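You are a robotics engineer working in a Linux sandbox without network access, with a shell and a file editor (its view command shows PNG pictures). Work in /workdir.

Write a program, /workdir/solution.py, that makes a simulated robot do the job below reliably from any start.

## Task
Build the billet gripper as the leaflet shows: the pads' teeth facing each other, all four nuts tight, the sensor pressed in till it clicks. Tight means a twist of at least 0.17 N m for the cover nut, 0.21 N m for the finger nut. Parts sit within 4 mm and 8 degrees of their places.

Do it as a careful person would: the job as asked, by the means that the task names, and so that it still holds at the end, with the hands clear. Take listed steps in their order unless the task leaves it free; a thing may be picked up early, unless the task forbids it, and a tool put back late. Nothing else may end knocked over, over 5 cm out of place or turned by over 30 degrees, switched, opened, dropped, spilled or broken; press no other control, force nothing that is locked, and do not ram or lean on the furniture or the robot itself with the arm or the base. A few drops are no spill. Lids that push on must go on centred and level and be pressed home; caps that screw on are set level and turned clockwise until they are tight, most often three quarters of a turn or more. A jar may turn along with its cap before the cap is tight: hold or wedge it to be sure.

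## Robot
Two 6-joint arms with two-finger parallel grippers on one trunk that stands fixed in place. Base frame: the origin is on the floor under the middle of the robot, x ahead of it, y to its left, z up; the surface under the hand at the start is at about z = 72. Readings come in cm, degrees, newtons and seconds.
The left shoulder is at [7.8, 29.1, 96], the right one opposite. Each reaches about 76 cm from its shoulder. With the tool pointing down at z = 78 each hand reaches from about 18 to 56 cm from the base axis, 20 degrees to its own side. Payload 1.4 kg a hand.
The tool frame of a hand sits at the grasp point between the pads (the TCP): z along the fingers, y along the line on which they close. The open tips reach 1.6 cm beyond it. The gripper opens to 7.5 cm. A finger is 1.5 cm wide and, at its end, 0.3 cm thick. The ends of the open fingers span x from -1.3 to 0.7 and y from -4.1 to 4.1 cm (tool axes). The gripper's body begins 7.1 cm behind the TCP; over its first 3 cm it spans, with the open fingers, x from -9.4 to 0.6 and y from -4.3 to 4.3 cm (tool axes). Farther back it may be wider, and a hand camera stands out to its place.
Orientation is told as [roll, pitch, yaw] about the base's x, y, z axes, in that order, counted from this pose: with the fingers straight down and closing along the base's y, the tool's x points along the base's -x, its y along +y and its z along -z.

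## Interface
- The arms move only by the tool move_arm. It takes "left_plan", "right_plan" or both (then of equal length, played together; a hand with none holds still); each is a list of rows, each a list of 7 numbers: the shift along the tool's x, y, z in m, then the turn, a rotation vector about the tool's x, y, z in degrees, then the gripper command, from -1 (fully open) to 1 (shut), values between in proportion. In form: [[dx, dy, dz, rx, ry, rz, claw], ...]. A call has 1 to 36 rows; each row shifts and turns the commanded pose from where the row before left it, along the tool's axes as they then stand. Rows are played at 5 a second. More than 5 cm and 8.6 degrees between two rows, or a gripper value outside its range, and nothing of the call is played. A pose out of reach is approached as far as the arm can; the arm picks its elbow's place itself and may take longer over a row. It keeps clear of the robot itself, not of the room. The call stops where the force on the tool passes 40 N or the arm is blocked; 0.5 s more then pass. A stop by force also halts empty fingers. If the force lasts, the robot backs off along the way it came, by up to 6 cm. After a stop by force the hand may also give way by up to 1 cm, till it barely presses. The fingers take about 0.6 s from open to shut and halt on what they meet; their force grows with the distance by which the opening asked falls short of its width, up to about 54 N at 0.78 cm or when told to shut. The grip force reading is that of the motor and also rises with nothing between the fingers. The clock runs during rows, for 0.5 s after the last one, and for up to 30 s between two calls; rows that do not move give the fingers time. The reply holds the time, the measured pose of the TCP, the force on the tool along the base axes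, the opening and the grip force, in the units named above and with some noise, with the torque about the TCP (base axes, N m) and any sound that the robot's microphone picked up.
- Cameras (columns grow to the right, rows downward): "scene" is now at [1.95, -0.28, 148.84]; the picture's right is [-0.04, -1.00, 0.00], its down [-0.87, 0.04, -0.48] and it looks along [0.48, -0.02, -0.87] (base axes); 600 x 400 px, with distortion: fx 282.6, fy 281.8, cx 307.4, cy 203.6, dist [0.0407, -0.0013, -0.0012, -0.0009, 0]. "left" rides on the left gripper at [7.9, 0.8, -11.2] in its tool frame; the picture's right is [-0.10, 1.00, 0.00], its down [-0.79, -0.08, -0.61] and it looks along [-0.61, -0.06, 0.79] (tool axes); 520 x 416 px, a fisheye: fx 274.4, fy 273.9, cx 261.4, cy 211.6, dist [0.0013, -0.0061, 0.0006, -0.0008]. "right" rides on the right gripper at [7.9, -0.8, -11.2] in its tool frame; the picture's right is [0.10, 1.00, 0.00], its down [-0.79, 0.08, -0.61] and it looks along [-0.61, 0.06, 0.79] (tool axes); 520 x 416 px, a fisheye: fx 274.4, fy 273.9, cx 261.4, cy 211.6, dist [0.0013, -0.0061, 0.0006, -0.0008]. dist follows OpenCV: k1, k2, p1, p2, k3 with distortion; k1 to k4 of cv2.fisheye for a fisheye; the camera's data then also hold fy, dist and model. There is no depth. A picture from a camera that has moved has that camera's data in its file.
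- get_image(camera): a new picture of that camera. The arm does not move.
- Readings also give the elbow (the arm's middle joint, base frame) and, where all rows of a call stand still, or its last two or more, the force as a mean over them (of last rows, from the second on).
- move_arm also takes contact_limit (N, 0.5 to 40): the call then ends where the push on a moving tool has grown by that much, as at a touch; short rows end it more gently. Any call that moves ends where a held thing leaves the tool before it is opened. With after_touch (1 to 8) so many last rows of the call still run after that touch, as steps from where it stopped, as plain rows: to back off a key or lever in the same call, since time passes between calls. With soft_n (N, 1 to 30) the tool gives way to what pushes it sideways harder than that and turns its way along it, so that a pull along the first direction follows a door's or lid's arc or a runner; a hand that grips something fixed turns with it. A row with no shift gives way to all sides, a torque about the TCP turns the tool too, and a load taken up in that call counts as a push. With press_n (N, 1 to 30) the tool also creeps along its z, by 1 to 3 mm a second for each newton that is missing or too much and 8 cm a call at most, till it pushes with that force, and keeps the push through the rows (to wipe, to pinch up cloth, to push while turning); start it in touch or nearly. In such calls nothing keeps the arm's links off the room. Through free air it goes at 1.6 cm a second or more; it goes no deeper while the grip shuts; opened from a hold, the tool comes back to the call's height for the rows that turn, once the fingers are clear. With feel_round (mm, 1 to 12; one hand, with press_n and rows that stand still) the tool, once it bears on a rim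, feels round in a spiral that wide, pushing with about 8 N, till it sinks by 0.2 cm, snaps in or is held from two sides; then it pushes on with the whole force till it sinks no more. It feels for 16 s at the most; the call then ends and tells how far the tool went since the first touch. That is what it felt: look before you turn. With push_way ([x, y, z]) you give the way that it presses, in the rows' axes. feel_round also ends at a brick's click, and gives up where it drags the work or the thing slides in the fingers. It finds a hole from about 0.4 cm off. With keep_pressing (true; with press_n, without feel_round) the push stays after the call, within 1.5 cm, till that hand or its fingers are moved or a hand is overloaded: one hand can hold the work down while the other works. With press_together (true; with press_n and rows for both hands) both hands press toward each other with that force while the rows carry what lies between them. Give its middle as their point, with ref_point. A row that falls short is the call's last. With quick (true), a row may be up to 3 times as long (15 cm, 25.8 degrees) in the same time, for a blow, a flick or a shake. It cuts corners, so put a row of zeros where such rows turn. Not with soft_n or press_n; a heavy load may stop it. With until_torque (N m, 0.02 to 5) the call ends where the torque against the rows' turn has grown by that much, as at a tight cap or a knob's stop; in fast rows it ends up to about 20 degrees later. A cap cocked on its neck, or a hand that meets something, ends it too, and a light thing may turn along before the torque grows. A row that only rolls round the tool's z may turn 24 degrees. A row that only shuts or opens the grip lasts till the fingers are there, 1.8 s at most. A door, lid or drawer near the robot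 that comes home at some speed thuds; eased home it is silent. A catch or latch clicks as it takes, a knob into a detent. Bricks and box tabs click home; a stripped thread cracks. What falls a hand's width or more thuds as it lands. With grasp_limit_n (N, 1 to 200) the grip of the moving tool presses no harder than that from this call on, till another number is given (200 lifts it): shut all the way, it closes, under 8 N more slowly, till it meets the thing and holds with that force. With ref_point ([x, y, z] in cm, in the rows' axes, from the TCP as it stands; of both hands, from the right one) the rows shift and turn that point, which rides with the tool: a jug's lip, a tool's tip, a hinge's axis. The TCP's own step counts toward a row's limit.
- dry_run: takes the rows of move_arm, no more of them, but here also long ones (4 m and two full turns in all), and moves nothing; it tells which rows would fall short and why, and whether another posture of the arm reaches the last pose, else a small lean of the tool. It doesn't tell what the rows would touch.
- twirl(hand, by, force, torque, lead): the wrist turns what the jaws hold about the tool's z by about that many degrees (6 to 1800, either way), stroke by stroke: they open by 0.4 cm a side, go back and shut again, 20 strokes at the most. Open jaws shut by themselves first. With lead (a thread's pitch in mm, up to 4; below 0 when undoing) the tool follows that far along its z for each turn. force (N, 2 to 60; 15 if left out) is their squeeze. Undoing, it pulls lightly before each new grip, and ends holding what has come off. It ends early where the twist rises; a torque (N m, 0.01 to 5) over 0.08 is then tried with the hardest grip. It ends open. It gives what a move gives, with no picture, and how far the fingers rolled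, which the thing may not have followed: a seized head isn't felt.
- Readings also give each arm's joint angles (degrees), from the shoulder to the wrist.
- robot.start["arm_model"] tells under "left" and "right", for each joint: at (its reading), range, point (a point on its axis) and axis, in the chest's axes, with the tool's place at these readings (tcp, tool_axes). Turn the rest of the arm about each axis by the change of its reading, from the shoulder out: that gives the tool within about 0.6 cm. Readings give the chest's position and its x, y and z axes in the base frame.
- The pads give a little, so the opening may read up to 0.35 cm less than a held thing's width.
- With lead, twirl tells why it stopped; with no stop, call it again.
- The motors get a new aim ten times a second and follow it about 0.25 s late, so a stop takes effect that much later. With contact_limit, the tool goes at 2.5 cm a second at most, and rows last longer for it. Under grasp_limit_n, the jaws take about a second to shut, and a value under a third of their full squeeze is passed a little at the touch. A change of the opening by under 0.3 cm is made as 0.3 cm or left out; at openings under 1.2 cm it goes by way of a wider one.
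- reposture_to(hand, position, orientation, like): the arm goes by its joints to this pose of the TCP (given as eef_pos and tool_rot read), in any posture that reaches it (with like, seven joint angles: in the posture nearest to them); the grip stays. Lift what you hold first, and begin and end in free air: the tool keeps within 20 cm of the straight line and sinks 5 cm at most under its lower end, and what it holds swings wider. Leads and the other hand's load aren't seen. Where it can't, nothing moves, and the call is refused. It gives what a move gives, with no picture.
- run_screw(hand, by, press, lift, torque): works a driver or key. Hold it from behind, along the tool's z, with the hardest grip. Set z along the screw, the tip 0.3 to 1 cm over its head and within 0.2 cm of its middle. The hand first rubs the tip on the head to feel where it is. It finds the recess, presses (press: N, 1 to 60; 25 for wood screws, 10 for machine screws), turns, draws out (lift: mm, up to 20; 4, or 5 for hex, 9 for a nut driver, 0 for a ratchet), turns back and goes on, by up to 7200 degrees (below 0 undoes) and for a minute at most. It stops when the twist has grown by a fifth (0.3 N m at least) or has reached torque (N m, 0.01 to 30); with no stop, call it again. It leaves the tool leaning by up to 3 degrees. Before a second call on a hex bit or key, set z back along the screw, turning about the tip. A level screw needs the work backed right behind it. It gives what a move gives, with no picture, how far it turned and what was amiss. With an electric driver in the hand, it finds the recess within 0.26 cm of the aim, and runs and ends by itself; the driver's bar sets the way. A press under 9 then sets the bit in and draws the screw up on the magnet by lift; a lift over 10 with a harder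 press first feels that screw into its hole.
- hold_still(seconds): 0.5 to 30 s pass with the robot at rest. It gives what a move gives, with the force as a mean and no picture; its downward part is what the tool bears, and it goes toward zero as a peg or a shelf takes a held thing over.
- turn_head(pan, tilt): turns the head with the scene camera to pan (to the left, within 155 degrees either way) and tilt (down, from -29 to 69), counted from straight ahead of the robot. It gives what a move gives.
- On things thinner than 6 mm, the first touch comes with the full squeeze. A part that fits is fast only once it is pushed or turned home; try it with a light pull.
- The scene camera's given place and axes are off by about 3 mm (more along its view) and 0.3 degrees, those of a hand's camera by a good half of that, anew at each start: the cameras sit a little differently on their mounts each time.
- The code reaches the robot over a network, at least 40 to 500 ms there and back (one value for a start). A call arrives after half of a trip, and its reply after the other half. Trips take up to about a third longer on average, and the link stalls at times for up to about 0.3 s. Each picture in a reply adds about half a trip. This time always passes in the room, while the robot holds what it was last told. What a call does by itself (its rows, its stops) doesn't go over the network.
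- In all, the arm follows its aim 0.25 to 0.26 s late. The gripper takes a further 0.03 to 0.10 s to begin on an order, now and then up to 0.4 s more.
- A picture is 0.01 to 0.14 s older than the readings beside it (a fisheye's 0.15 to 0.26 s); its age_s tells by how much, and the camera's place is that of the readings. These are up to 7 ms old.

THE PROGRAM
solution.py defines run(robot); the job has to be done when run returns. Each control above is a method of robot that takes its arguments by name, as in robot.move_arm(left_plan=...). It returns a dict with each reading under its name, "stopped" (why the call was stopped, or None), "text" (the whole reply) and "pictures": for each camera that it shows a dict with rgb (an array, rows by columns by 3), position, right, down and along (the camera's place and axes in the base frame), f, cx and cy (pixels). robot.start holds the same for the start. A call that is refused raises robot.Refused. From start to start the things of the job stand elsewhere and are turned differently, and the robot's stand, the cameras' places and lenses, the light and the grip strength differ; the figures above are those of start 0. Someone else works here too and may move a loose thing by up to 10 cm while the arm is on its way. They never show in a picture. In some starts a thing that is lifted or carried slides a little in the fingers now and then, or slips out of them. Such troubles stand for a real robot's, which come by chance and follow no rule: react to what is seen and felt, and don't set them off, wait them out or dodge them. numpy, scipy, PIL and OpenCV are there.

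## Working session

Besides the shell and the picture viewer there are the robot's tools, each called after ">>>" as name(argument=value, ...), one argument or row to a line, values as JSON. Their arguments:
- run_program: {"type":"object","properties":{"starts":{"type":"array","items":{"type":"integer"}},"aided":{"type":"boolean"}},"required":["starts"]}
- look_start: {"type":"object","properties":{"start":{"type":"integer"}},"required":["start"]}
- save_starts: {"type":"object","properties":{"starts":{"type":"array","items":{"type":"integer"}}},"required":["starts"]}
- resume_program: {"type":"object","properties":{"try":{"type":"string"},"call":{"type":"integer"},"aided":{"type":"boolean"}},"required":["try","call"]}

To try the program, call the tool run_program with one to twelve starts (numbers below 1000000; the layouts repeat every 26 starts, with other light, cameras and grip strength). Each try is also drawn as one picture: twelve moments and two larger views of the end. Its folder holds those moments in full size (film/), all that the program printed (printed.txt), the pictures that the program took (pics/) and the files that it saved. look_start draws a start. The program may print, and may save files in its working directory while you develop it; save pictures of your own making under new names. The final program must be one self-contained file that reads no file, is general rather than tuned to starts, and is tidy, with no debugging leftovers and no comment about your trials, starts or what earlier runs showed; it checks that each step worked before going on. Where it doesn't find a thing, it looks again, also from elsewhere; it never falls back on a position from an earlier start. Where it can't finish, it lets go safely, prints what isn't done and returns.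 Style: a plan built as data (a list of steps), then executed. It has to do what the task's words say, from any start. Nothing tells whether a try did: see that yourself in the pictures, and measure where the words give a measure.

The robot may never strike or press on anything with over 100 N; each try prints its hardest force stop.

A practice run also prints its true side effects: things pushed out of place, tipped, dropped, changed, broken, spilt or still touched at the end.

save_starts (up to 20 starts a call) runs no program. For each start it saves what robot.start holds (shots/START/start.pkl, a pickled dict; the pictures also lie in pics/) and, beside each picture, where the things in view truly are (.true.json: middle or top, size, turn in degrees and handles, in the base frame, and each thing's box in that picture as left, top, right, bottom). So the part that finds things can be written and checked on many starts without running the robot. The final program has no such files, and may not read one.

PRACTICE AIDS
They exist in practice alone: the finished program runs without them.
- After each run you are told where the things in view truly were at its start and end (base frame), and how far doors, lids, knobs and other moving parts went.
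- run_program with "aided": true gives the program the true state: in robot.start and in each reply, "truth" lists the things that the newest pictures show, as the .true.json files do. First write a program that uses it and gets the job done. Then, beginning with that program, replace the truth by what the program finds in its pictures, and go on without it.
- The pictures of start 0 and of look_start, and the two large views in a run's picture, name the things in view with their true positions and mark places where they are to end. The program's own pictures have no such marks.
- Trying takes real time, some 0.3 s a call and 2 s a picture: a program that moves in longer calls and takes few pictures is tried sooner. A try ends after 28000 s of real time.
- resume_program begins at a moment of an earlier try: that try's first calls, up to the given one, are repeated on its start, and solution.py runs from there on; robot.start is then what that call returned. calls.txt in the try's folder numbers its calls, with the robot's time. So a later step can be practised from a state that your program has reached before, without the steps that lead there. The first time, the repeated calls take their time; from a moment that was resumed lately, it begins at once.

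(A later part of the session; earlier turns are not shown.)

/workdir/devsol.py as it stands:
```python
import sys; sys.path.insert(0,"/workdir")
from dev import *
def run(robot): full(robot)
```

>>> run_program(
  starts=[58,59,60,61,62,63,64,65,66,67],
)

```text
start 58: the program ran to its end; ended at 4052 s after 1752 calls; force stops 0; side effects: none; picture: runs/071_start58/film.png
truly, at the start (base frame, cm): wedge piston middle [29.7, 28.1, 75.4], turned -68.0 degrees; cover plate middle [55.7, 34.0, 72.5], turned 0.0 degrees; jaw slider middle [64.3, 2.8, 74.8], turned 179.0 degrees; gripper finger middle [37.4, 46.5, 72.8], turned -103.0 degrees; toothed pad middle [57.2, -10.6, 72.8], turned 14.0 degrees; jaw slider middle [38.2, -23.3, 74.8], turned 104.0 degrees; gripper finger middle [40.0, 21.6, 72.8], turned 168.0 degrees; toothed pad middle [53.9, -17.3, 72.8], turned 80.0 degrees; cover nut middle [38.8, -13.4, 72.7], turned -64.0 degrees; finger nut middle [29.0, 16.9, 72.7], turned -70.0 degrees; cover nut middle [60.7, -26.9, 72.7], turned 1.0 degrees; finger nut middle [35.4, -5.3, 72.7], turned -33.0 degrees; jaw sensor middle [75.6, -15.6, 72.8], turned -17.0 degrees; short billet middle [39.8, -47.5, 73.6], turned -87.0 degrees; short billet middle [39.8, -56.0, 73.6], turned -94.0 degrees; short billet middle [52.8, -47.5, 73.6], turned 88.0 degrees
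truly, at the end (base frame, cm): wedge piston middle [50.8, 8.9, 78.2], turned -59.0 degrees; cover plate middle [50.9, 8.9, 79.1], turned -90.0 degrees; jaw slider middle [50.8, 4.9, 79.4], turned -90.0 degrees; gripper finger middle [46.8, 13.0, 80.4], turned -91.0 degrees; toothed pad middle [43.1, 5.3, 80.9], turned 89.0 degrees; jaw slider middle [50.8, 13.0, 79.4], turned 90.0 degrees; gripper finger middle [46.9, 4.9, 80.4], turned -90.0 degrees; toothed pad middle [43.1, 12.7, 80.9], turned -91.0 degrees; cover nut middle [50.8, 17.6, 80.3], turned 12.0 degrees; finger nut middle [50.7, 4.9, 81.9], turned -35.0 degrees; cover nut middle [50.8, 0.4, 80.3], turned 29.0 degrees; finger nut middle [50.7, 13.0, 81.9], turned 41.0 degrees; jaw sensor middle [46.7, 0.8, 78.8], turned -68.0 degrees; short billet middle [39.8, -56.0, 73.6], turned -94.0 degrees; short billet middle [39.8, -47.5, 73.6], turned -87.0 degrees; short billet middle [52.8, -56.0, 73.6], turned -92.0 degrees
Done: piston.
Done: left slider.
Done: right slider.
Done: cover.
Done: left cover nut.
Done: right cover nut.
Done: left finger.
Trouble: the finger could not be picked up.
Trouble: the finger could not be picked up.
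Done: right finger.
Done: left finger nut.
Done: right finger nut.
Done: left pad.
Done: right pad.
Trouble: the left hand does not get down to its place.
Done: sensor.

start 59: the program ran to its end; ended at 2223 s after 1183 calls; force stops 0; side effects: none; picture: runs/071_start59/film.png
truly, at the start (base frame, cm): wedge piston middle [58.7, 17.6, 75.4], turned 70.0 degrees; cover plate middle [66.2, 28.8, 72.5], turned 7.0 degrees; jaw slider middle [28.7, -2.4, 74.8], turned -13.0 degrees; gripper finger middle [32.7, 32.0, 72.8], turned -15.0 degrees; toothed pad middle [64.1, -7.2, 72.8], turned -105.0 degrees; jaw slider middle [37.2, -30.6, 74.8], turned 157.0 degrees; gripper finger middle [39.1, -8.0, 72.8], turned 33.0 degrees; toothed pad middle [59.5, -18.4, 72.8], turned -101.0 degrees; cover nut middle [44.5, -16.7, 72.7], turned 113.0 degrees; finger nut middle [33.4, -37.0, 72.7], turned 146.0 degrees; cover nut middle [51.8, -16.9, 72.7], turned -15.0 degrees; finger nut middle [52.5, -28.8, 72.7], turned -169.0 degrees; jaw sensor middle [37.9, -23.3, 72.8], turned -143.0 degrees
truly, at the end (base frame, cm): wedge piston middle [50.9, -1.0, 78.2], turned 55.0 degrees; cover plate middle [50.8, -0.9, 79.1], turned -90.0 degrees; jaw slider middle [50.8, 2.9, 79.4], turned 89.0 degrees; gripper finger middle [46.8, 2.9, 80.4], turned -91.0 degrees; toothed pad middle [43.1, -4.7, 80.9], turned 88.0 degrees; jaw slider middle [50.8, -5.0, 79.4], turned 91.0 degrees; gripper finger middle [46.8, -5.1, 80.4], turned -90.0 degrees; toothed pad middle [43.1, 2.6, 80.9], turned -91.0 degrees; cover nut middle [50.8, 7.6, 80.3], turned 127.0 degrees; finger nut middle [50.7, -5.0, 81.9], turned -156.0 degrees; cover nut middle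 [50.8, -9.6, 80.3], turned 5.0 degrees; finger nut middle [50.7, 2.9, 81.9], turned -145.0 degrees; jaw sensor middle [46.7, -9.2, 78.8], turned 104.0 degrees; short billet middle [39.8, -57.5, 73.6], turned -87.0 degrees; short billet middle [39.8, -66.0, 73.6], turned -94.0 degrees; short billet middle [52.8, -57.5, 73.6], turned 88.0 degrees
Done: piston.
Done: left slider.
Done: right slider.
Done: cover.
Done: left cover nut.
Done: right cover nut.
Done: left finger.
Done: right finger.
Done: left finger nut.
Done: right finger nut.
Done: left pad.
Done: right pad.
Done: sensor.

start 60: the program ran to its end; ended at 2165 s after 1114 calls; force stops 0; side effects: none; picture: runs/071_start60/film.png
truly, at the start (base frame, cm): wedge piston middle [44.9, 16.3, 75.4], turned -136.0 degrees; cover plate middle [60.7, 52.6, 72.5], turned -89.0 degrees; jaw slider middle [61.9, -15.4, 74.8], turned 58.0 degrees; gripper finger middle [50.7, 50.2, 72.8], turned 13.0 degrees; toothed pad middle [43.2, 0.3, 72.8], turned -119.0 degrees; jaw slider middle [62.6, -22.0, 74.8], turned -148.0 degrees; gripper finger middle [42.8, 34.2, 72.8], turned -165.0 degrees; toothed pad middle [55.3, -12.4, 72.8], turned 29.0 degrees; cover nut middle [68.2, -1.4, 72.7], turned -164.0 degrees; finger nut middle [36.4, -6.8, 72.7], turned 14.0 degrees; cover nut middle [66.6, 22.7, 72.7], turned 149.0 degrees; finger nut middle [46.3, -14.5, 72.7], turned -152.0 degrees; jaw sensor middle [37.6, -16.9, 72.8], turned 50.0 degrees; short billet middle [44.8, -42.5, 73.6], turned -87.0 degrees; short billet middle [44.8, -51.0, 73.6], turned -94.0 degrees; short billet middle [57.8, -42.5, 73.6], turned 88.0 degrees
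truly, at the end (base frame, cm): wedge piston middle [55.9, 14.1, 78.2], turned -130.0 degrees; cover plate middle [55.8, 14.0, 79.1], turned -90.0 degrees; jaw slider middle [55.8, 10.0, 79.4], turned 89.0 degrees; gripper finger middle [51.8, 10.0, 80.4], turned -91.0 degrees; toothed pad middle [48.1, 17.7, 80.9], turned -92.0 degrees; jaw slider middle [55.8, 18.0, 79.4], turned -91.0 degrees; gripper finger middle [51.8, 18.0, 80.4], turned -91.0 degrees; toothed pad middle [48.2, 10.4, 80.9], turned 89.0 degrees; cover nut middle [55.8, 5.4, 80.3], turned -162.0 degrees; finger nut middle [55.7, 18.0, 81.9], turned 59.0 degrees; cover nut middle [55.8, 22.6, 80.3], turned 161.0 degrees; finger nut middle [55.7, 10.0, 81.9], turned -121.0 degrees; jaw sensor middle [51.7, 5.8, 78.8], turned 106.0 degrees; short billet middle [44.8, -51.0, 73.6], turned -94.0 degrees; short billet middle [44.8, -42.5, 73.6], turned -87.0 degrees; short billet middle [57.8, -51.0, 73.6], turned -92.0 degrees
Done: piston.
Done: left slider.
Done: right slider.
Done: cover.
Done: left cover nut.
Done: right cover nut.
Done: left finger.
Done: right finger.
Done: left finger nut.
Done: right finger nut.
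Done: left pad.
Done: right pad.
Done: sensor.

start 61: the program ran to its end; ended at 1854 s after 965 calls; force stops 0; side effects: none; picture: runs/071_start61/film.png
truly, at the start (base frame, cm): wedge piston middle [46.3, 12.5, 75.4], turned -45.0 degrees; cover plate middle [50.4, 42.4, 72.5], turned 39.0 degrees; jaw slider middle [67.0, 10.4, 74.8], turned -88.0 degrees; gripper finger middle [65.9, 37.6, 72.8], turned 170.0 degrees; toothed pad middle [40.6, -12.5, 72.8], turned 139.0 degrees; jaw slider middle [67.2, -2.3, 74.8], turned -53.0 degrees; gripper finger middle [43.9, 22.7, 72.8], turned 33.0 degrees; toothed pad middle [36.6, -0.6, 72.8], turned -25.0 degrees; cover nut middle [37.4, -26.8, 72.7], turned -143.0 degrees; finger nut middle [45.6, -3.6, 72.7], turned 130.0 degrees; cover nut middle [40.5, 9.0, 72.7], turned -101.0 degrees; finger nut middle [58.4, -22.6, 72.7], turned 84.0 degrees; jaw sensor middle [50.6, -20.2, 72.8], turned 29.0 degrees; short billet middle [44.8, -52.5, 73.6], turned -87.0 degrees; short billet middle [44.8, -61.0, 73.6], turned -94.0 degrees; short billet middle [57.8, -52.5, 73.6], turned 88.0 degrees
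truly, at the end (base frame, cm): wedge piston middle [55.9, 4.0, 78.2], turned -50.0 degrees; cover plate middle [55.9, 4.0, 79.1], turned -90.0 degrees; jaw slider middle [55.9, 7.9, 79.4], turned -90.0 degrees; gripper finger middle [51.8, 0.0, 80.3], turned -89.0 degrees; toothed pad middle [40.6, -12.5, 72.8], turned 139.0 degrees; jaw slider middle [55.8, 0.1, 79.4], turned -89.0 degrees; gripper finger middle [52.0, 7.9, 80.5], turned -90.0 degrees; toothed pad middle [36.6, -0.6, 72.8], turned -25.0 degrees; cover nut middle [55.8, -4.6, 80.3], turned -126.0 degrees; finger nut middle [55.9, 7.9, 81.9], turned 120.0 degrees; cover nut middle [55.8, 12.6, 80.3], turned -81.0 degrees; finger nut middle [58.4, -22.6, 72.7], turned 84.0 degrees; jaw sensor middle [50.6, -20.2, 72.8], turned 29.0 degrees; short billet middle [44.8, -52.5, 73.6], turned -87.0 degrees; short billet middle [44.8, -61.0, 73.6], turned -94.0 degrees; short billet middle [57.8, -52.5, 73.6], turned 88.0 degrees
Done: piston.
Trouble: the left hand was stopped: stopped in row 7 (left hand): the held thing left the tool; the commanded pose is now the measured one.
Done: left slider.
Done: right slider.
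Done: cover.
Done: left cover nut.
Done: right cover nut.
Done: left finger.
Done: right finger.
Trouble: the left hand was stopped: stopped in row 19 (left hand): the held thing left the tool; the commanded pose is now the measured one.
Trouble: the left hand was stopped: stopped in row 19 (left hand): the held thing left the tool; the commanded pose is now the measured one.
Trouble: the left hand was stopped: stopped in row 8 (left hand): the held thing left the tool; the commanded pose is now the measured one.
Trouble: the left hand was stopped: stopped in row 7 (left hand): the held thing left the tool; the commanded pose is now the measured one.
Trouble: the jaws miss the left finger nut.
Trouble: the left hand was stopped: stopped in row 6 (left hand): the held thing left the tool; the commanded pose is now the measured one.
Not done: left finger nut, right finger nut, left pad, right pad, sensor (gave up after 6 tries).

start 62: the program ran to its end; ended at 2354 s after 967 calls; force stops 0; side effects: none; picture: runs/071_start62/film.png
truly, at the start (base frame, cm): wedge piston middle [60.6, -38.4, 75.4], turned 41.0 degrees; cover plate middle [74.1, -22.0, 72.5], turned -20.0 degrees; jaw slider middle [42.2, -60.9, 74.8], turned 66.0 degrees; gripper finger middle [57.6, -6.9, 72.8], turned 87.0 degrees; toothed pad middle [15.9, -49.2, 72.8], turned 105.0 degrees; jaw slider middle [29.4, -50.7, 74.8], turned -46.0 degrees; gripper finger middle [53.7, -20.4, 72.8], turned -122.0 degrees; toothed pad middle [55.5, -50.1, 72.8], turned -52.0 degrees; cover nut middle [37.9, -54.9, 72.7], turned -150.0 degrees; finger nut middle [33.4, -22.6, 72.7], turned 18.0 degrees; cover nut middle [30.8, -34.7, 72.7], turned 82.0 degrees; finger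 nut middle [6.9, -62.4, 72.7], turned 44.0 degrees; jaw sensor middle [50.5, -54.6, 72.8], turned 53.0 degrees; short billet middle [-1.9, -72.3, 73.6], turned -132.0 degrees; short billet middle [7.3, -81.5, 73.6], turned 43.0 degrees; short billet middle [-7.9, -78.4, 73.6], turned -139.0 degrees
truly, at the end (base frame, cm): wedge piston middle [45.9, -40.1, 78.2], turned 35.0 degrees; cover plate middle [45.9, -40.1, 79.1], turned 45.0 degrees; jaw slider middle [48.6, -37.3, 79.4], turned 44.0 degrees; gripper finger middle [40.3, -40.1, 80.4], turned -136.0 degrees; toothed pad middle [37.9, -37.2, 80.9], turned 43.0 degrees; gripper finger middle [45.9, -34.5, 80.4], turned -135.0 degrees; toothed pad middle [43.0, -32.2, 80.9], turned -136.0 degrees; cover nut middle [51.9, -34.1, 80.3], turned -78.0 degrees; finger nut middle [48.6, -37.2, 81.9], turned 40.0 degrees; cover nut middle [39.8, -46.2, 80.3], turned 131.0 degrees; finger nut middle [43.0, -42.9, 81.9], turned 176.0 degrees; jaw sensor middle [37.1, -43.0, 78.8], turned 60.0 degrees; short billet middle [-1.9, -72.3, 73.6], turned -132.0 degrees; short billet middle [7.3, -81.5, 73.6], turned 43.0 degrees
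Done: piston.
Done: left slider.
Done: right slider.
Done: cover.
Done: left cover nut.
Done: right cover nut.
Done: left finger.
Done: right finger.
Done: left finger nut.
Done: right finger nut.
Done: left pad.
Done: right pad.
Done: sensor.

start 63: the program ran to its end; ended at 2429 s after 1189 calls; force stops 0; side effects: none; picture: runs/071_start63/film.png
truly, at the start (base frame, cm): wedge piston middle [36.9, -14.4, 75.4], turned -85.0 degrees; cover plate middle [64.2, 20.9, 72.5], turned 34.0 degrees; jaw slider middle [40.1, -21.3, 74.8], turned -37.0 degrees; gripper finger middle [44.1, 32.6, 72.8], turned 129.0 degrees; toothed pad middle [33.0, -1.4, 72.8], turned 18.0 degrees; jaw slider middle [49.7, -29.7, 74.8], turned 136.0 degrees; gripper finger middle [45.9, 18.1, 72.8], turned 129.0 degrees; toothed pad middle [41.6, -48.2, 72.8], turned -134.0 degrees; cover nut middle [40.3, 1.5, 72.7], turned 42.0 degrees; finger nut middle [40.7, -31.1, 72.7], turned -177.0 degrees; cover nut middle [33.9, -26.7, 72.7], turned 84.0 degrees; finger nut middle [58.9, -46.9, 72.7], turned -23.0 degrees; jaw sensor middle [32.6, -35.2, 72.8], turned 156.0 degrees; short billet middle [39.8, -62.5, 73.6], turned -87.0 degrees; short billet middle [39.8, -71.0, 73.6], turned -94.0 degrees; short billet middle [52.8, -62.5, 73.6], turned 88.0 degrees
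truly, at the end (base frame, cm): wedge piston middle [50.8, -5.9, 78.2], turned -77.0 degrees; cover plate middle [50.9, -6.0, 79.1], turned -90.0 degrees; jaw slider middle [50.8, -2.1, 79.4], turned -90.0 degrees; gripper finger middle [46.9, -2.1, 80.4], turned -90.0 degrees; toothed pad middle [43.1, -9.6, 80.9], turned 88.0 degrees; gripper finger middle [46.8, -10.0, 80.4], turned -91.0 degrees; toothed pad middle [43.1, -2.6, 80.9], turned -91.0 degrees; cover nut middle [50.8, 2.6, 80.3], turned 53.0 degrees; finger nut middle [50.7, -2.1, 81.9], turned -134.0 degrees; cover nut middle [50.8, -14.6, 80.3], turned 128.0 degrees; finger nut middle [50.7, -10.0, 81.9], turned 15.0 degrees; jaw sensor middle [46.7, -14.2, 78.8], turned 103.0 degrees; short billet middle [39.8, -62.5, 73.6], turned -87.0 degrees; short billet middle [39.8, -71.0, 73.6], turned -94.0 degrees; short billet middle [52.8, -62.5, 73.6], turned 88.0 degrees; short billet middle [52.8, -71.0, 73.6], turned -92.0 degrees
Done: piston.
Done: left slider.
Done: right slider.
Done: cover.
Done: left cover nut.
Done: right cover nut.
Done: left finger.
Done: right finger.
Done: left finger nut.
Done: right finger nut.
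Trouble: the right hand was stopped on its way: stopped in row 7 (right hand): the held thing left the tool; the commanded pose is now the measured one.
Done: left pad.
Done: right pad.
Done: sensor.

start 64: the program ran to its end; ended at 2040 s after 1046 calls; force stops 0; side effects: none; picture: runs/071_start64/film.png
truly, at the start (base frame, cm): wedge piston middle [28.1, 20.4, 75.4], turned -90.0 degrees; cover plate middle [58.9, 36.3, 72.5], turned -118.0 degrees; jaw slider middle [30.2, -3.4, 74.8], turned 121.0 degrees; gripper finger middle [30.6, 35.5, 72.8], turned -143.0 degrees; toothed pad middle [34.9, 4.6, 72.8], turned -30.0 degrees; jaw slider middle [40.6, -33.2, 74.8], turned 178.0 degrees; gripper finger middle [42.4, 33.5, 72.8], turned 96.0 degrees; toothed pad middle [34.4, -16.1, 72.8], turned 20.0 degrees; cover nut middle [62.7, -1.3, 72.7], turned 81.0 degrees; finger nut middle [37.8, 13.8, 72.7], turned 166.0 degrees; cover nut middle [52.3, -16.7, 72.7], turned -122.0 degrees; finger nut middle [58.9, -11.1, 72.7], turned 164.0 degrees; jaw sensor middle [73.4, -26.0, 72.8], turned 46.0 degrees; short billet middle [39.8, -47.5, 73.6], turned -87.0 degrees; short billet middle [39.8, -56.0, 73.6], turned -94.0 degrees; short billet middle [52.8, -47.5, 73.6], turned 88.0 degrees
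truly, at the end (base frame, cm): wedge piston middle [50.8, 9.0, 78.2], turned -65.0 degrees; cover plate middle [50.8, 9.1, 79.1], turned 90.0 degrees; jaw slider middle [50.8, 12.9, 79.4], turned -91.0 degrees; gripper finger middle [46.8, 13.0, 80.4], turned -91.0 degrees; toothed pad middle [43.1, 12.7, 80.9], turned -92.0 degrees; gripper finger middle [46.8, 5.0, 80.4], turned -89.0 degrees; toothed pad middle [43.1, 5.4, 80.9], turned 88.0 degrees; cover nut middle [50.8, 0.4, 80.3], turned 75.0 degrees; finger nut middle [50.7, 12.9, 81.9], turned 173.0 degrees; cover nut middle [50.8, 17.6, 80.3], turned -98.0 degrees; finger nut middle [50.7, 5.1, 81.9], turned -172.0 degrees; jaw sensor middle [46.7, 0.8, 78.8], turned 106.0 degrees; short billet middle [39.8, -56.0, 73.6], turned -94.0 degrees; short billet middle [39.8, -47.5, 73.6], turned -87.0 degrees; short billet middle [52.8, -56.0, 73.6], turned -92.0 degrees; short billet middle [52.8, -47.5, 73.6], turned 88.0 degrees
Done: piston.
Done: left slider.
Done: right slider.
Done: cover.
Done: left cover nut.
Done: right cover nut.
Done: left finger.
Done: right finger.
Done: left finger nut.
Done: right finger nut.
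Done: left pad.
Done: right pad.
Done: sensor.

start 65: the program ran to its end; ended at 2078 s after 1036 calls; force stops 0; side effects: none; picture: runs/071_start65/film.png
truly, at the start (base frame, cm): wedge piston middle [43.7, 28.4, 75.4], turned -3.0 degrees; cover plate middle [48.7, 50.3, 72.5], turned -65.0 degrees; jaw slider middle [57.4, -14.0, 74.8], turned 21.0 degrees; gripper finger middle [35.1, 12.5, 72.8], turned 73.0 degrees; toothed pad middle [34.7, -11.3, 72.8], turned -45.0 degrees; jaw slider middle [62.1, -26.2, 74.8], turned 46.0 degrees; gripper finger middle [36.7, 35.2, 72.8], turned 164.0 degrees; toothed pad middle [40.3, -18.6, 72.8], turned -34.0 degrees; cover nut middle [38.1, -29.4, 72.7], turned 89.0 degrees; finger nut middle [38.4, -4.3, 72.7], turned -40.0 degrees; cover nut middle [28.0, -20.2, 72.7], turned -166.0 degrees; finger nut middle [29.5, -25.8, 72.7], turned 69.0 degrees; jaw sensor middle [45.7, -4.3, 72.8], turned 3.0 degrees; short billet middle [39.8, -42.5, 73.6], turned -87.0 degrees; short billet middle [39.8, -51.0, 73.6], turned -94.0 degrees; short billet middle [52.8, -42.5, 73.6], turned 88.0 degrees
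truly, at the end (base frame, cm): wedge piston middle [50.8, 14.0, 78.2], turned -18.0 degrees; cover plate middle [50.7, 14.1, 79.1], turned 90.0 degrees; jaw slider middle [50.7, 18.0, 79.4], turned 90.0 degrees; gripper finger middle [46.8, 10.1, 80.4], turned -89.0 degrees; toothed pad middle [43.0, 17.7, 80.9], turned -92.0 degrees; gripper finger middle [46.8, 18.0, 80.4], turned -91.0 degrees; toothed pad middle [43.1, 10.4, 80.9], turned 89.0 degrees; cover nut middle [50.8, 5.4, 80.3], turned 107.0 degrees; finger nut middle [50.7, 18.0, 81.9], turned 46.0 degrees; cover nut middle [50.8, 22.6, 80.3], turned -160.0 degrees; finger nut middle [50.7, 10.2, 81.9], turned 113.0 degrees; jaw sensor middle [46.7, 5.8, 78.8], turned 108.0 degrees; short billet middle [39.8, -51.0, 73.6], turned -94.0 degrees; short billet middle [39.8, -42.5, 73.6], turned -87.0 degrees; short billet middle [52.8, -51.0, 73.6], turned -92.0 degrees; short billet middle [52.8, -42.5, 73.6], turned 88.0 degrees
Done: piston.
Done: left slider.
Done: right slider.
Done: cover.
Trouble: the left hand was stopped on its way: stopped in row 12 (left hand): the held thing left the tool; the commanded pose is now the measured one.
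Done: left cover nut.
Done: right cover nut.
Done: left finger.
Done: right finger.
Done: left finger nut.
Done: right finger nut.
Done: left pad.
Done: right pad.
Done: sensor.

start 66: the program ran to its end; ended at 2436 s after 1181 calls; force stops 0; side effects: none; picture: runs/071_start66/film.png
truly, at the start (base frame, cm): wedge piston middle [35.3, 29.8, 75.4], turned 116.0 degrees; cover plate middle [55.4, 40.1, 72.5], turned 73.0 degrees; jaw slider middle [37.4, -0.2, 74.8], turned 6.0 degrees; gripper finger middle [39.3, 52.6, 72.8], turned 109.0 degrees; toothed pad middle [39.4, -27.0, 72.8], turned -115.0 degrees; jaw slider middle [54.2, -10.5, 74.8], turned -53.0 degrees; gripper finger middle [63.6, 21.3, 72.8], turned 32.0 degrees; toothed pad middle [29.5, 13.8, 72.8], turned 60.0 degrees; cover nut middle [36.9, 16.9, 72.7], turned -40.0 degrees; finger nut middle [40.1, -11.9, 72.7], turned -132.0 degrees; cover nut middle [64.0, -16.3, 72.7], turned 154.0 degrees; finger nut middle [62.8, -2.7, 72.7], turned 98.0 degrees; jaw sensor middle [40.5, 7.8, 72.8], turned -55.0 degrees; short billet middle [39.8, -42.5, 73.6], turned -87.0 degrees; short billet middle [39.8, -51.0, 73.6], turned -94.0 degrees; short billet middle [52.8, -42.5, 73.6], turned 88.0 degrees
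truly, at the end (base frame, cm): wedge piston middle [50.8, 14.1, 78.2], turned 101.0 degrees; cover plate middle [50.7, 14.1, 79.1], turned -90.0 degrees; jaw slider middle [50.8, 18.0, 79.4], turned 91.0 degrees; gripper finger middle [46.8, 17.9, 80.4], turned -90.0 degrees; toothed pad middle [43.1, 10.5, 80.9], turned 89.0 degrees; jaw slider middle [50.8, 10.0, 79.4], turned -91.0 degrees; gripper finger middle [46.8, 10.0, 80.4], turned -91.0 degrees; toothed pad middle [43.1, 17.5, 80.9], turned -92.0 degrees; cover nut middle [50.8, 22.6, 80.3], turned 19.0 degrees; finger nut middle [50.7, 18.0, 81.9], turned -84.0 degrees; cover nut middle [50.8, 5.4, 80.3], turned 170.0 degrees; finger nut middle [50.7, 10.0, 81.9], turned 112.0 degrees; jaw sensor middle [46.7, 5.8, 78.8], turned 104.0 degrees; short billet middle [39.8, -51.0, 73.6], turned -94.0 degrees; short billet middle [39.8, -42.5, 73.6], turned -87.0 degrees; short billet middle [52.8, -51.0, 73.6], turned -92.0 degrees
Done: piston.
Done: left slider.
Done: right slider.
Done: cover.
Done: left cover nut.
Done: right cover nut.
Done: left finger.
Trouble: the left hand was stopped on its way: stopped in row 21 (left hand): the held thing left the tool; the commanded pose is now the measured one.
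Trouble: the left hand was stopped on its way: stopped in row 10 (left hand): the held thing left the tool; the commanded pose is now the measured one.
Done: right finger.
Done: left finger nut.
Done: right finger nut.
Done: left pad.
Done: right pad.
Done: sensor.

start 67: the program ran to its end; ended at 2092 s after 1188 calls; force stops 0; side effects: none; picture: runs/071_start67/film.png
truly, at the start (base frame, cm): wedge piston middle [31.2, 31.7, 75.4], turned -16.0 degrees; cover plate middle [35.9, 50.2, 72.5], turned 168.0 degrees; jaw slider middle [74.9, -5.6, 74.8], turned -64.0 degrees; gripper finger middle [33.2, 12.2, 72.8], turned -52.0 degrees; toothed pad middle [54.1, 31.7, 72.8], turned 121.0 degrees; jaw slider middle [56.6, -4.8, 74.8], turned 82.0 degrees; gripper finger middle [52.7, 45.3, 72.8], turned -179.0 degrees; toothed pad middle [33.6, -7.7, 72.8], turned 27.0 degrees; cover nut middle [47.0, -13.7, 72.7], turned -18.0 degrees; finger nut middle [58.4, 8.2, 72.7], turned 38.0 degrees; cover nut middle [63.1, 14.0, 72.7], turned 20.0 degrees; finger nut middle [30.1, -24.1, 72.7], turned 115.0 degrees; jaw sensor middle [48.9, -4.4, 72.8], turned -100.0 degrees; short billet middle [39.8, -42.5, 73.6], turned -87.0 degrees; short billet middle [39.8, -51.0, 73.6], turned -94.0 degrees; short billet middle [52.8, -42.5, 73.6], turned 88.0 degrees
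truly, at the end (base frame, cm): wedge piston middle [50.8, 14.0, 78.2], turned -9.0 degrees; cover plate middle [50.8, 14.1, 79.1], turned 90.0 degrees; jaw slider middle [50.8, 10.0, 79.4], turned -91.0 degrees; gripper finger middle [46.8, 17.9, 80.4], turned -89.0 degrees; toothed pad middle [43.1, 10.6, 80.9], turned 89.0 degrees; jaw slider middle [50.8, 18.0, 79.4], turned 91.0 degrees; gripper finger middle [46.8, 10.1, 80.4], turned -91.0 degrees; toothed pad middle [43.1, 17.5, 80.9], turned -92.0 degrees; cover nut middle [50.8, 5.4, 80.3], turned -69.0 degrees; finger nut middle [50.7, 18.0, 81.9], turned 50.0 degrees; cover nut middle [50.8, 22.6, 80.3], turned 102.0 degrees; finger nut middle [50.7, 10.0, 81.9], turned 157.0 degrees; jaw sensor middle [46.7, 5.8, 78.8], turned 107.0 degrees; short billet middle [39.8, -51.0, 73.6], turned -94.0 degrees; short billet middle [39.8, -42.5, 73.6], turned -87.0 degrees; short billet middle [52.8, -51.0, 73.6], turned -92.0 degrees
Done: piston.
Done: left slider.
Done: right slider.
Done: cover.
Done: left cover nut.
Done: right cover nut.
Done: left finger.
Done: right finger.
Done: left finger nut.
Done: right finger nut.
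Done: left pad.
Done: right pad.
Done: sensor.
```

```bash
cd /workdir && cat src/8_nuts*; ls runs/071_start61 | head; grep -n "stop" runs/071_start61/calls.txt | cut -c1-160 | head -20
```

```text
# ---------------------------------------------------------------- nuts

TURNS = 6.2
PITCH = {COVER_NUT: 0.1, FINGER_NUT: 0.125}


class Stroke:
    """A hand's hold on a nut, and the headings through which it can turn it clockwise."""

    def __init__(self, arm, held, headings, costs, seat):
        self.arm, self.held, self.headings, self.costs, self.seat = arm, held, headings, costs, seat

    def tool(self, heading, height):
        return pose(self.seat()[:3, 3] + height * UP) @ turn('z', heading) @ self.held

    def sweep(self, start, end, height, lag=(0, 0, 0)):
        way = np.linspace(start, end, 2 + int(abs(end - start) / 7.6))[1:]
        why = self.arm.follow(*(self.arm.reading_for(pose(lag) @ self.tool(heading, height)) for heading in way))
        if why:
            raise Trouble('the %s hand was stopped: %s' % (self.arm.name, why))


def plan_stroke(holds, span, seat, rise, obstacles):
    """Of these arms and tool poses in the nut's frame, the one that turns the nut far with little strain."""
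    headings, best = np.arange(180, -181, -5), (-np.inf, None)
    for arm, held in holds:
        tools = np.array([pose(seat()[:3, 3]) @ turn('z', heading) @ held for heading in headings])
        costs = posture_cost(arm, tools, rise, 3.0)
        free = costs < 6
        free[free] = obstacles.clearance(tools[free], span + 0.9) > 0.02
        for limit in (1.5, 2, 2.5, 3, 4, 6):
            for first, last in np.flatnonzero(np.diff(np.r_[0, free & (costs < limit), 0])).reshape(-1, 2):
                merit = min(5 * (last - first - 1), 170) - 20 * limit
                if merit > best[0] and last - first > 5:
                    best = merit, Stroke(arm, held, headings[first:last], costs[first:last], seat)
    if best[1] is None:
        raise Trouble('there is no room to turn the nut')
    return best[1]


class Builder(Fitter):
    """Does the steps of the plan."""

    def get_ready(self):
        self.survey()
        self.built['housing'] = self.housing
        for arm in self.arms:
            self.calibrate(arm)
            self.park(arm)
        trace('done', self, 0)

    def finish(self):
        """Leaves the hands empty and clear of the work."""
        try:
            if any(arm.load or arm.claw > 0.9 for arm in self.arms):
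                self.recover()
            self.park(*self.arms)
        except (Trouble, ValueError, self.robot.Refused) as trouble:
            print('The hands could not be put away: %s.' % trouble)

    def place(self, step, short=0.0):
        """Lowers a part onto its seat, or till it is this far short of it."""
        if self.reclaim(step, short):
            return
        carry = self.fetch(step)
        for _ in range(3):
            if self.insert(step, self.line_up(step, carry.arm, carry.target.thing), short + carry.grasp.grip.short):
                return self.leave(step, carry, short)
        raise Trouble('the %s does not go in' % step.name)

    def come_down(self, arm, thing, goal, opening):
        """Brings the open jaws down round a fitted part; `goal` gives the tool's pose from what is known by then."""
        arm.open_to(opening)
        self.travel(arm, shift(z=2.3) @ goal())
        self.look(arm, thing)
        arm.settle(shift(z=2) @ goal(), within=(0.15, 0.4, 2))
        self.reach(arm, goal(), (0.15, 0.25, 2))

    def grip_fitted(self, thing, holds, width):
        """Grips a fitted part in the easiest and most upright of these ways; gives the arm."""
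        obstacles, options, tools = self.obstacles(thing), [], thing.pose @ holds
        for arm in self.arms:
            costs = posture_cost(arm, tools, 2.5, 3.0) + np.abs(tilt_of(tools) - 10) / 8
            costs[obstacles.clearance(tools, width + 1.2) < 0.05] = np.inf
            options.append((costs.min(), arm.side, arm, holds[costs.argmin()]))
        cost, _, arm, held = min(options)
        trace('grip fitted', cost, arm.name, tilt_of(held))
        if not np.isfinite(cost):
            raise Trouble('the %s is out of reach' % thing.step.name)
        self.come_down(arm, thing, lambda: thing.pose @ held, width + 1.2)
        self.squeeze(arm, thing, width)
        return arm

    @staticmethod
    def squeeze(arm, thing, width, force=200):
        arm.set_jaws(0, grasp_limit_n=force)
        if not -0.45 < arm.opening - width < 0.25:
            raise Trouble('the jaws miss the %s' % thing.step.name)

    def fit_pad(self, step):
        """Puts a pad on its finger, and by the pad turns the finger back as far as its nut has dragged it round."""
        self.place(step)
        pad, finger = self.built[step.name], self.built[step.support]
        holds = np.array([aim((0, 0, 1.1), heading, tilt) @ shift(z=-TIP) for heading in (90, -90) for tilt in range(-10, 56, 5)])
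        for k in range(4):
            off = (inverse(self.housing.pose) @ pad.pose - place_in_housing(step))[1, 3]
            trace('pad off', off)
            if abs(off) < 0.2 + 0.04 * k:
                return
            arm = self.grip_fitted(pad, holds, 3.0)
            start, way = apply(arm.tool(), (0, 0, TIP)), -np.sign(off) * self.housing.pose[:3, 1]
            for force in np.arange(2, 14, 0.6):
                arm.push(force * way - 1.5 * UP)
                trace('straighten', force, apply(arm.tool(), (0, 0, TIP)) - start, arm.reply[arm.name + '_force'])
                if (apply(arm.tool(), (0, 0, TIP)) - start) @ way > abs(off) + 0.1 * (k + 1):
                    break
            arm.play(arm.q, pace=0.4)
            self.let_go(arm, 4.2)
            for thing, play in ((self.built[finger.step.support], 1.0), (finger, 2.0), (pad, 0.7)):
                self.settle_in(thing, 0, 0.4, play)
            self.withdraw(arm)
            if not self.confirm(arm, pad):
                raise Trouble('the %s is not seen in its place' % step.name)
        raise Trouble('the %s stays off to one side' % step.name)

    def screw(self, step):
        """Puts a nut on its stud and tightens it."""
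        if not self.reclaim(step, TURNS * PITCH[step.kind]):
            self.start_thread(step)
        self.tighten(step)

    @staticmethod
    def find_stud(aim_at, level):
        """Feels the stud's top with the nut held off centre, then taps about until the nut sinks lower than that."""
        aim_at.poise(level)
        felt = [aim_at.tap(level, (0, 0.4))]
        level = felt[0][2]
        for _ in range(24):
            felt.sort(key=lambda stop: stop[2])
            felt.append(aim_at.tap(level, felt.pop(0)[:2] if felt[0][2] < aim_at.rim - 0.24 else None))
            if felt[-1][2] < aim_at.rim - 0.24:
                return True
        return False

    def start_thread(self, step):
        carry = self.fetch(step)
        arm, nut, thread = carry.arm, carry.arm.load, TURNS * PITCH[step.kind]
        for _ in range(3):
            stroke = plan_stroke([(arm, inverse(nut.pose))], arm.width, lambda: shift(z=thread) @ self.seat(step), step.rise,
                                 self.obstacles())
            easiest = stroke.headings[np.argmin(stroke.costs - stroke.headings / 100)]
            trace('stroke', tilt_of(stroke.held), stroke.headings[[0, -1]], easiest)
            aim_at = self.line_up(step, arm, stroke.tool(easiest, 0) @ nut.pose)
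            if gap(stroke.held, inverse(nut.pose))[1] < 10 and self.find_stud(aim_at, step.rise):
                self.park(self.other(arm))
                stroke.held = inverse(nut.pose)
                stroke.sweep(easiest, stroke.headings[0], -0.4)
                stroke.sweep(*stroke.headings[[0, -1]], -0.6)
                low = aim_at.off()[2]
                trace('turned', aim_at.off())
                aim_at.swing(low + 1.5)
                trace('pulled', aim_at.off())
                if aim_at.off()[2] < low + 0.7:
                    return self.leave(step, carry, thread - 0.05)
            self.knowledge.loosen(nut, spread(0.3, 0, 0.3, 0, 2, 0))
        raise Trouble('the %s does not take the thread' % step.name)

    def tighten(self, step):
        nut, width, pitch = self.built[step.name], step.kind.grips[0].width, PITCH[step.kind]
        height = (inverse(self.seat(step)) @ nut.pose)[2, 3]
        self.settle_in(self.built[step.clamps], 0, 2)
        holds = [(arm, shift(z=0.1) @ grasp.held) for arm in self.arms for grasp in grasps(step.kind) if -11 < tilt_of(grasp.held) < 56]
        stroke = plan_stroke(holds, width, lambda: self.seat(step), 2.5, self.obstacles(nut))
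        arm, first, last = stroke.arm, stroke.headings[0], stroke.headings[-1]
        trace('stroke', arm.name, tilt_of(stroke.held), first, last, height)
        self.come_down(arm, nut, lambda: stroke.tool(first, height), width + 1.1)
        careful, firm, lag = 0, 0, np.zeros(3)
        for _ in range(int(10 * 360 / (first - last))):
            heading, force, tight = first, None, False
            while heading > last and not tight:
                if force != (200 if careful else 35):
                    force = 200 if careful else 35
                    self.squeeze(arm, nut, width, force)
                angle = min(heading - last, 4 if careful else max(15, 360 * (height / pitch - 0.7)))
                stroke.sweep(heading, heading - angle, height)
                heading, height = heading - angle, max(height - pitch * angle / 360, 0)
                trace('stroke', heading, height * 10, arm.opening, arm.twist(), arm.reply[arm.name + '_torque'], arm.miss(stroke.tool(heading, height), (0, 0, TIP))[:3])
                firm += careful and arm.twist() > step.torque + 0.1
                tight = careful and arm.twist() > step.torque + (0.2 if firm < 12 else 0.1)
                careful = 6 if arm.twist() > 0.2 else max(careful - 1, 0)
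                self.settle_in(nut, 0 if tight else height)
            self.let_go(arm, width + 1.1)
            if tight:
                self.settle_in(self.built[step.clamps], 0, 0.4, 2)
                self.withdraw(arm)
                if self.confirm(arm, nut):
                    return
                raise Trouble('the %s is stiff before it is down' % step.name)
            stroke.sweep(last, first, height, lag)
            lag += 0.7 * np.clip(arm.miss(stroke.tool(first, height), (0, 0, TIP))[:3], -0.4, 0.4)
            trace('start', arm.miss(stroke.tool(first, height), (0, 0, TIP))[:3])
            arm.settle(stroke.tool(first, height), within=(0.35, 0.4, 3), tries=3)
        raise Trouble('the %s does not get tight' % step.name)

    def press(self, step):
        """Stands the sensor in its bracket, then takes it from above and presses it in till it clicks."""
        self.place(step, 0.2)
        sensor, width = self.built[step.name], step.kind.grips[0].width
        holds = [aim((0, 0, 4.1), heading, tilt) @ shift(z=-TIP) for heading in range(-180, 180, 10) for tilt in range(-10, 51, 5)]
        arm, clicked = self.grip_fitted(sensor, np.array(holds), width), False
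        for force in range(4, 35, 3):
            arm.push(-force * UP)
            trace('push', force, arm.reply[arm.name + '_force'], arm.opening)
            if clicked:
                break
            clicked = 'snap' in arm.reply['text'] or 'click' in arm.reply['text']
        arm.play(arm.q, pace=0.4)
        self.let_go(arm, width + 1.2)
        self.settle_in(sensor, 0 if clicked else 0.2)
        self.withdraw(arm, 2.5)
        if not (clicked and self.confirm(arm, sensor)):
            raise Trouble('the sensor has not clicked in')
calls.txt
film
film.png
pics
printed.txt
solution.py
```

```bash
cd /workdir && n=$(wc -l < runs/071_start61/calls.txt); sed -n '700,965p' runs/071_start61/calls.txt | awk '{printf "%s:%s:%s ", $1,int($2),substr($4,1,4)} END {print ""}' | fold -w 220; head -n 3 runs/071_start61/calls.txt; cat runs/071_start61/printed.txt | tail -n 3 | cut -c1-200
```

```text
700:1327:move 701:1327:get_ 702:1335:move 703:1338:move 704:1339:get_ 705:1340:dry_ 706:1340:dry_ 707:1340:dry_ 708:1340:dry_ 709:1340:dry_ 710:1341:dry_ 711:1341:dry_ 712:1341:dry_ 713:1347:move 714:1348:get_ 715:1348:g
et_ 716:1349:dry_ 717:1351:move 718:1351:get_ 719:1352:get_ 720:1353:move 721:1354:move 722:1355:move 723:1356:move 724:1357:move 725:1358:move 726:1359:move 727:1360:move 728:1362:move 729:1364:move 730:1365:move 731:13
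66:repo 732:1367:move 733:1369:move 734:1370:get_ 735:1371:dry_ 736:1376:move 737:1376:repo 738:1380:move 739:1381:get_ 740:1384:move 741:1385:get_ 742:1385:get_ 743:1387:move 744:1388:move 745:1389:move 746:1390:move 74
7:1392:move 748:1394:move 749:1394:get_ 750:1399:move 751:1399:get_ 752:1400:dry_ 753:1401:dry_ 754:1406:move 755:1407:get_ 756:1407:get_ 757:1408:dry_ 758:1410:move 759:1410:get_ 760:1411:get_ 761:1412:move 762:1413:mov
e 763:1414:move 764:1415:move 765:1416:move 766:1418:move 767:1419:move 768:1420:move 769:1421:move 770:1422:move 771:1423:move 772:1423:dry_ 773:1428:move 774:1429:repo 775:1431:move 776:1434:move 777:1436:move 778:1436
:repo 779:1438:move 780:1440:move 781:1440:get_ 782:1447:move 783:1448:repo 784:1453:move 785:1454:get_ 786:1455:move 787:1456:move 788:1457:move 789:1458:move 790:1459:move 791:1461:move 792:1462:move 793:1467:move 794:
1467:repo 795:1469:move 796:1473:move 797:1475:move 798:1479:move 799:1480:repo 800:1481:move 801:1486:move 802:1488:move 803:1492:move 804:1493:repo 805:1494:move 806:1499:move 807:1500:move 808:1505:move 809:1506:repo 
810:1507:move 811:1511:move 812:1513:move 813:1517:move 814:1518:repo 815:1519:move 816:1524:move 817:1526:move 818:1530:move 819:1531:repo 820:1532:move 821:1537:move 822:1539:move 823:1543:move 824:1544:repo 825:1545:m
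ove 826:1550:move 827:1551:move 828:1556:move 829:1557:repo 830:1558:move 831:1563:move 832:1564:move 833:1569:move 834:1569:repo 835:1571:move 836:1575:move 837:1577:move 838:1581:move 839:1582:repo 840:1583:move 841:15
88:move 842:1589:move 843:1594:move 844:1595:repo 845:1596:move 846:1600:move 847:1602:move 848:1606:move 849:1607:repo 850:1609:move 851:1613:move 852:1615:move 853:1619:move 854:1620:repo 855:1621:move 856:1626:move 85
7:1627:move 858:1632:move 859:1633:repo 860:1634:move 861:1638:move 862:1640:move 863:1644:move 864:1645:repo 865:1646:move 866:1651:move 867:1652:move 868:1657:move 869:1658:repo 870:1659:move 871:1664:move 872:1665:mov
e 873:1670:move 874:1671:repo 875:1672:move 876:1676:move 877:1678:move 878:1682:move 879:1683:repo 880:1685:move 881:1689:move 882:1691:move 883:1696:move 884:1697:repo 885:1698:repo 886:1699:repo 887:1700:move 888:1702
:move 889:1703:repo 890:1708:move 891:1709:repo 892:1709:get_ 893:1718:move 894:1718:get_ 895:1720:move 896:1721:move 897:1722:move 898:1727:move 899:1728:repo 900:1729:repo 901:1730:repo 902:1731:move 903:1733:move 904:
1734:repo 905:1739:move 906:1740:repo 907:1740:get_ 908:1749:move 909:1749:get_ 910:1751:move 911:1752:move 912:1754:move 913:1757:move 914:1757:repo 915:1758:repo 916:1759:repo 917:1760:move 918:1763:move 919:1763:repo 
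920:1768:move 921:1769:repo 922:1770:get_ 923:1778:move 924:1779:get_ 925:1780:move 926:1781:move 927:1782:move 928:1784:move 929:1787:move 930:1788:repo 931:1788:repo 932:1789:repo 933:1791:move 934:1793:move 935:1794:r
epo 936:1798:move 937:1799:repo 938:1800:get_ 939:1808:move 940:1809:get_ 941:1810:move 942:1811:move 943:1813:move 944:1814:repo 945:1815:move 946:1817:move 947:1818:repo 948:1823:move 949:1824:repo 950:1824:get_ 951:18
33:move 952:1834:get_ 953:1835:move 954:1836:move 955:1838:move 956:1841:move 957:1841:repo 958:1842:repo 959:1843:repo 960:1844:move 961:1847:move 962:1847:repo 963:1852:move 964:1853:repo 965:1854:get_ 
1 0.4 s get_image
2 1.6 s reposture_to
3 2.0 s get_image
Trouble: the jaws miss the left finger nut.
Trouble: the left hand was stopped: stopped in row 6 (left hand): the held thing left the tool; the commanded pose is now the measured one.
Not done: left finger nut, right finger nut, left pad, right pad, sensor (gave up after 6 tries).
```

View /workdir/runs/071_start61/film.png

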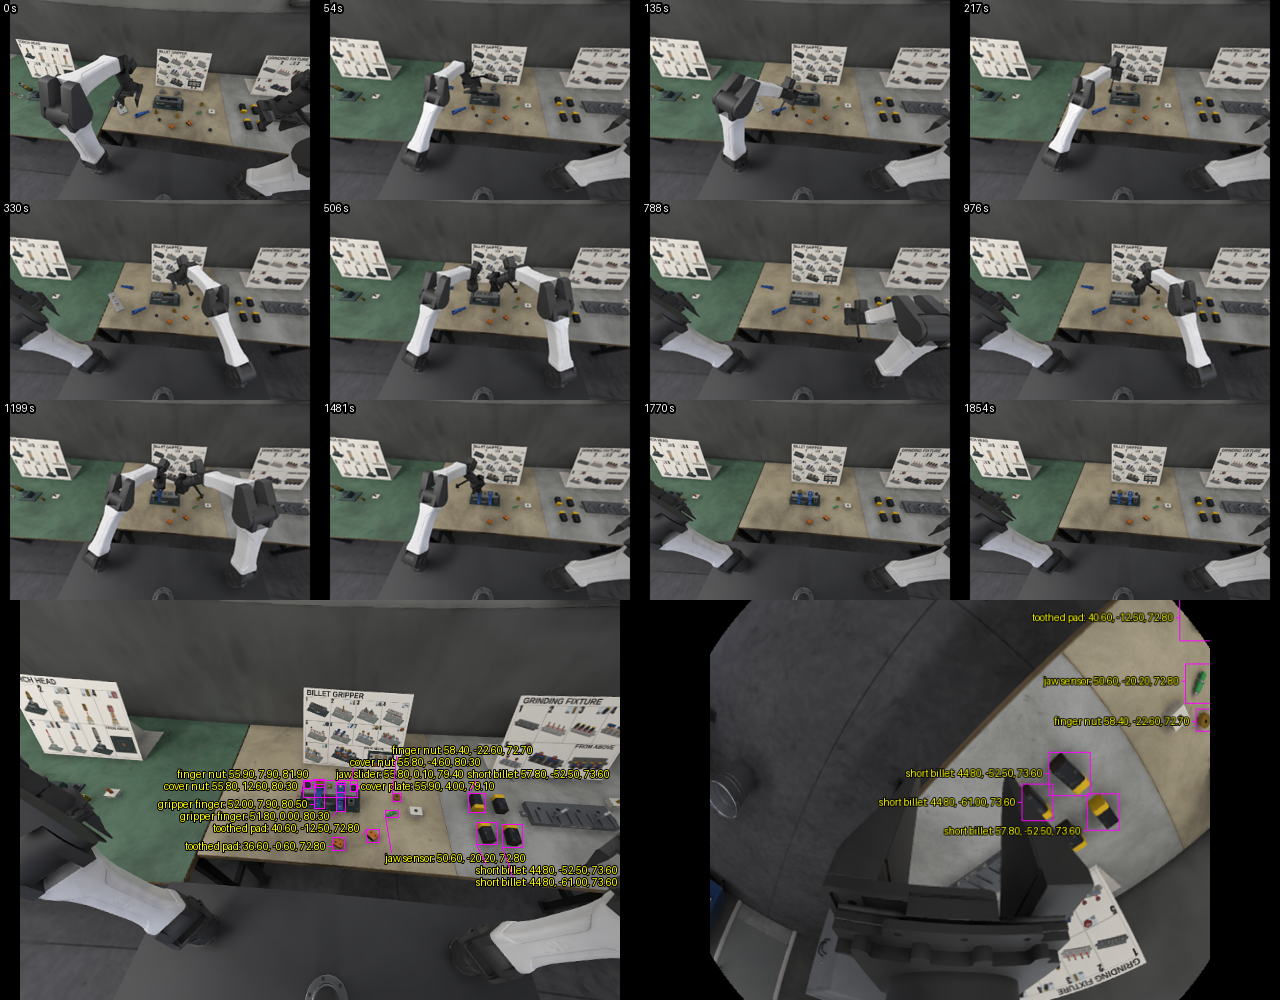

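```bash
cd /workdir && cp final.py final_071.py && cp devsol.py solution.py
```

```text
(no output)
```

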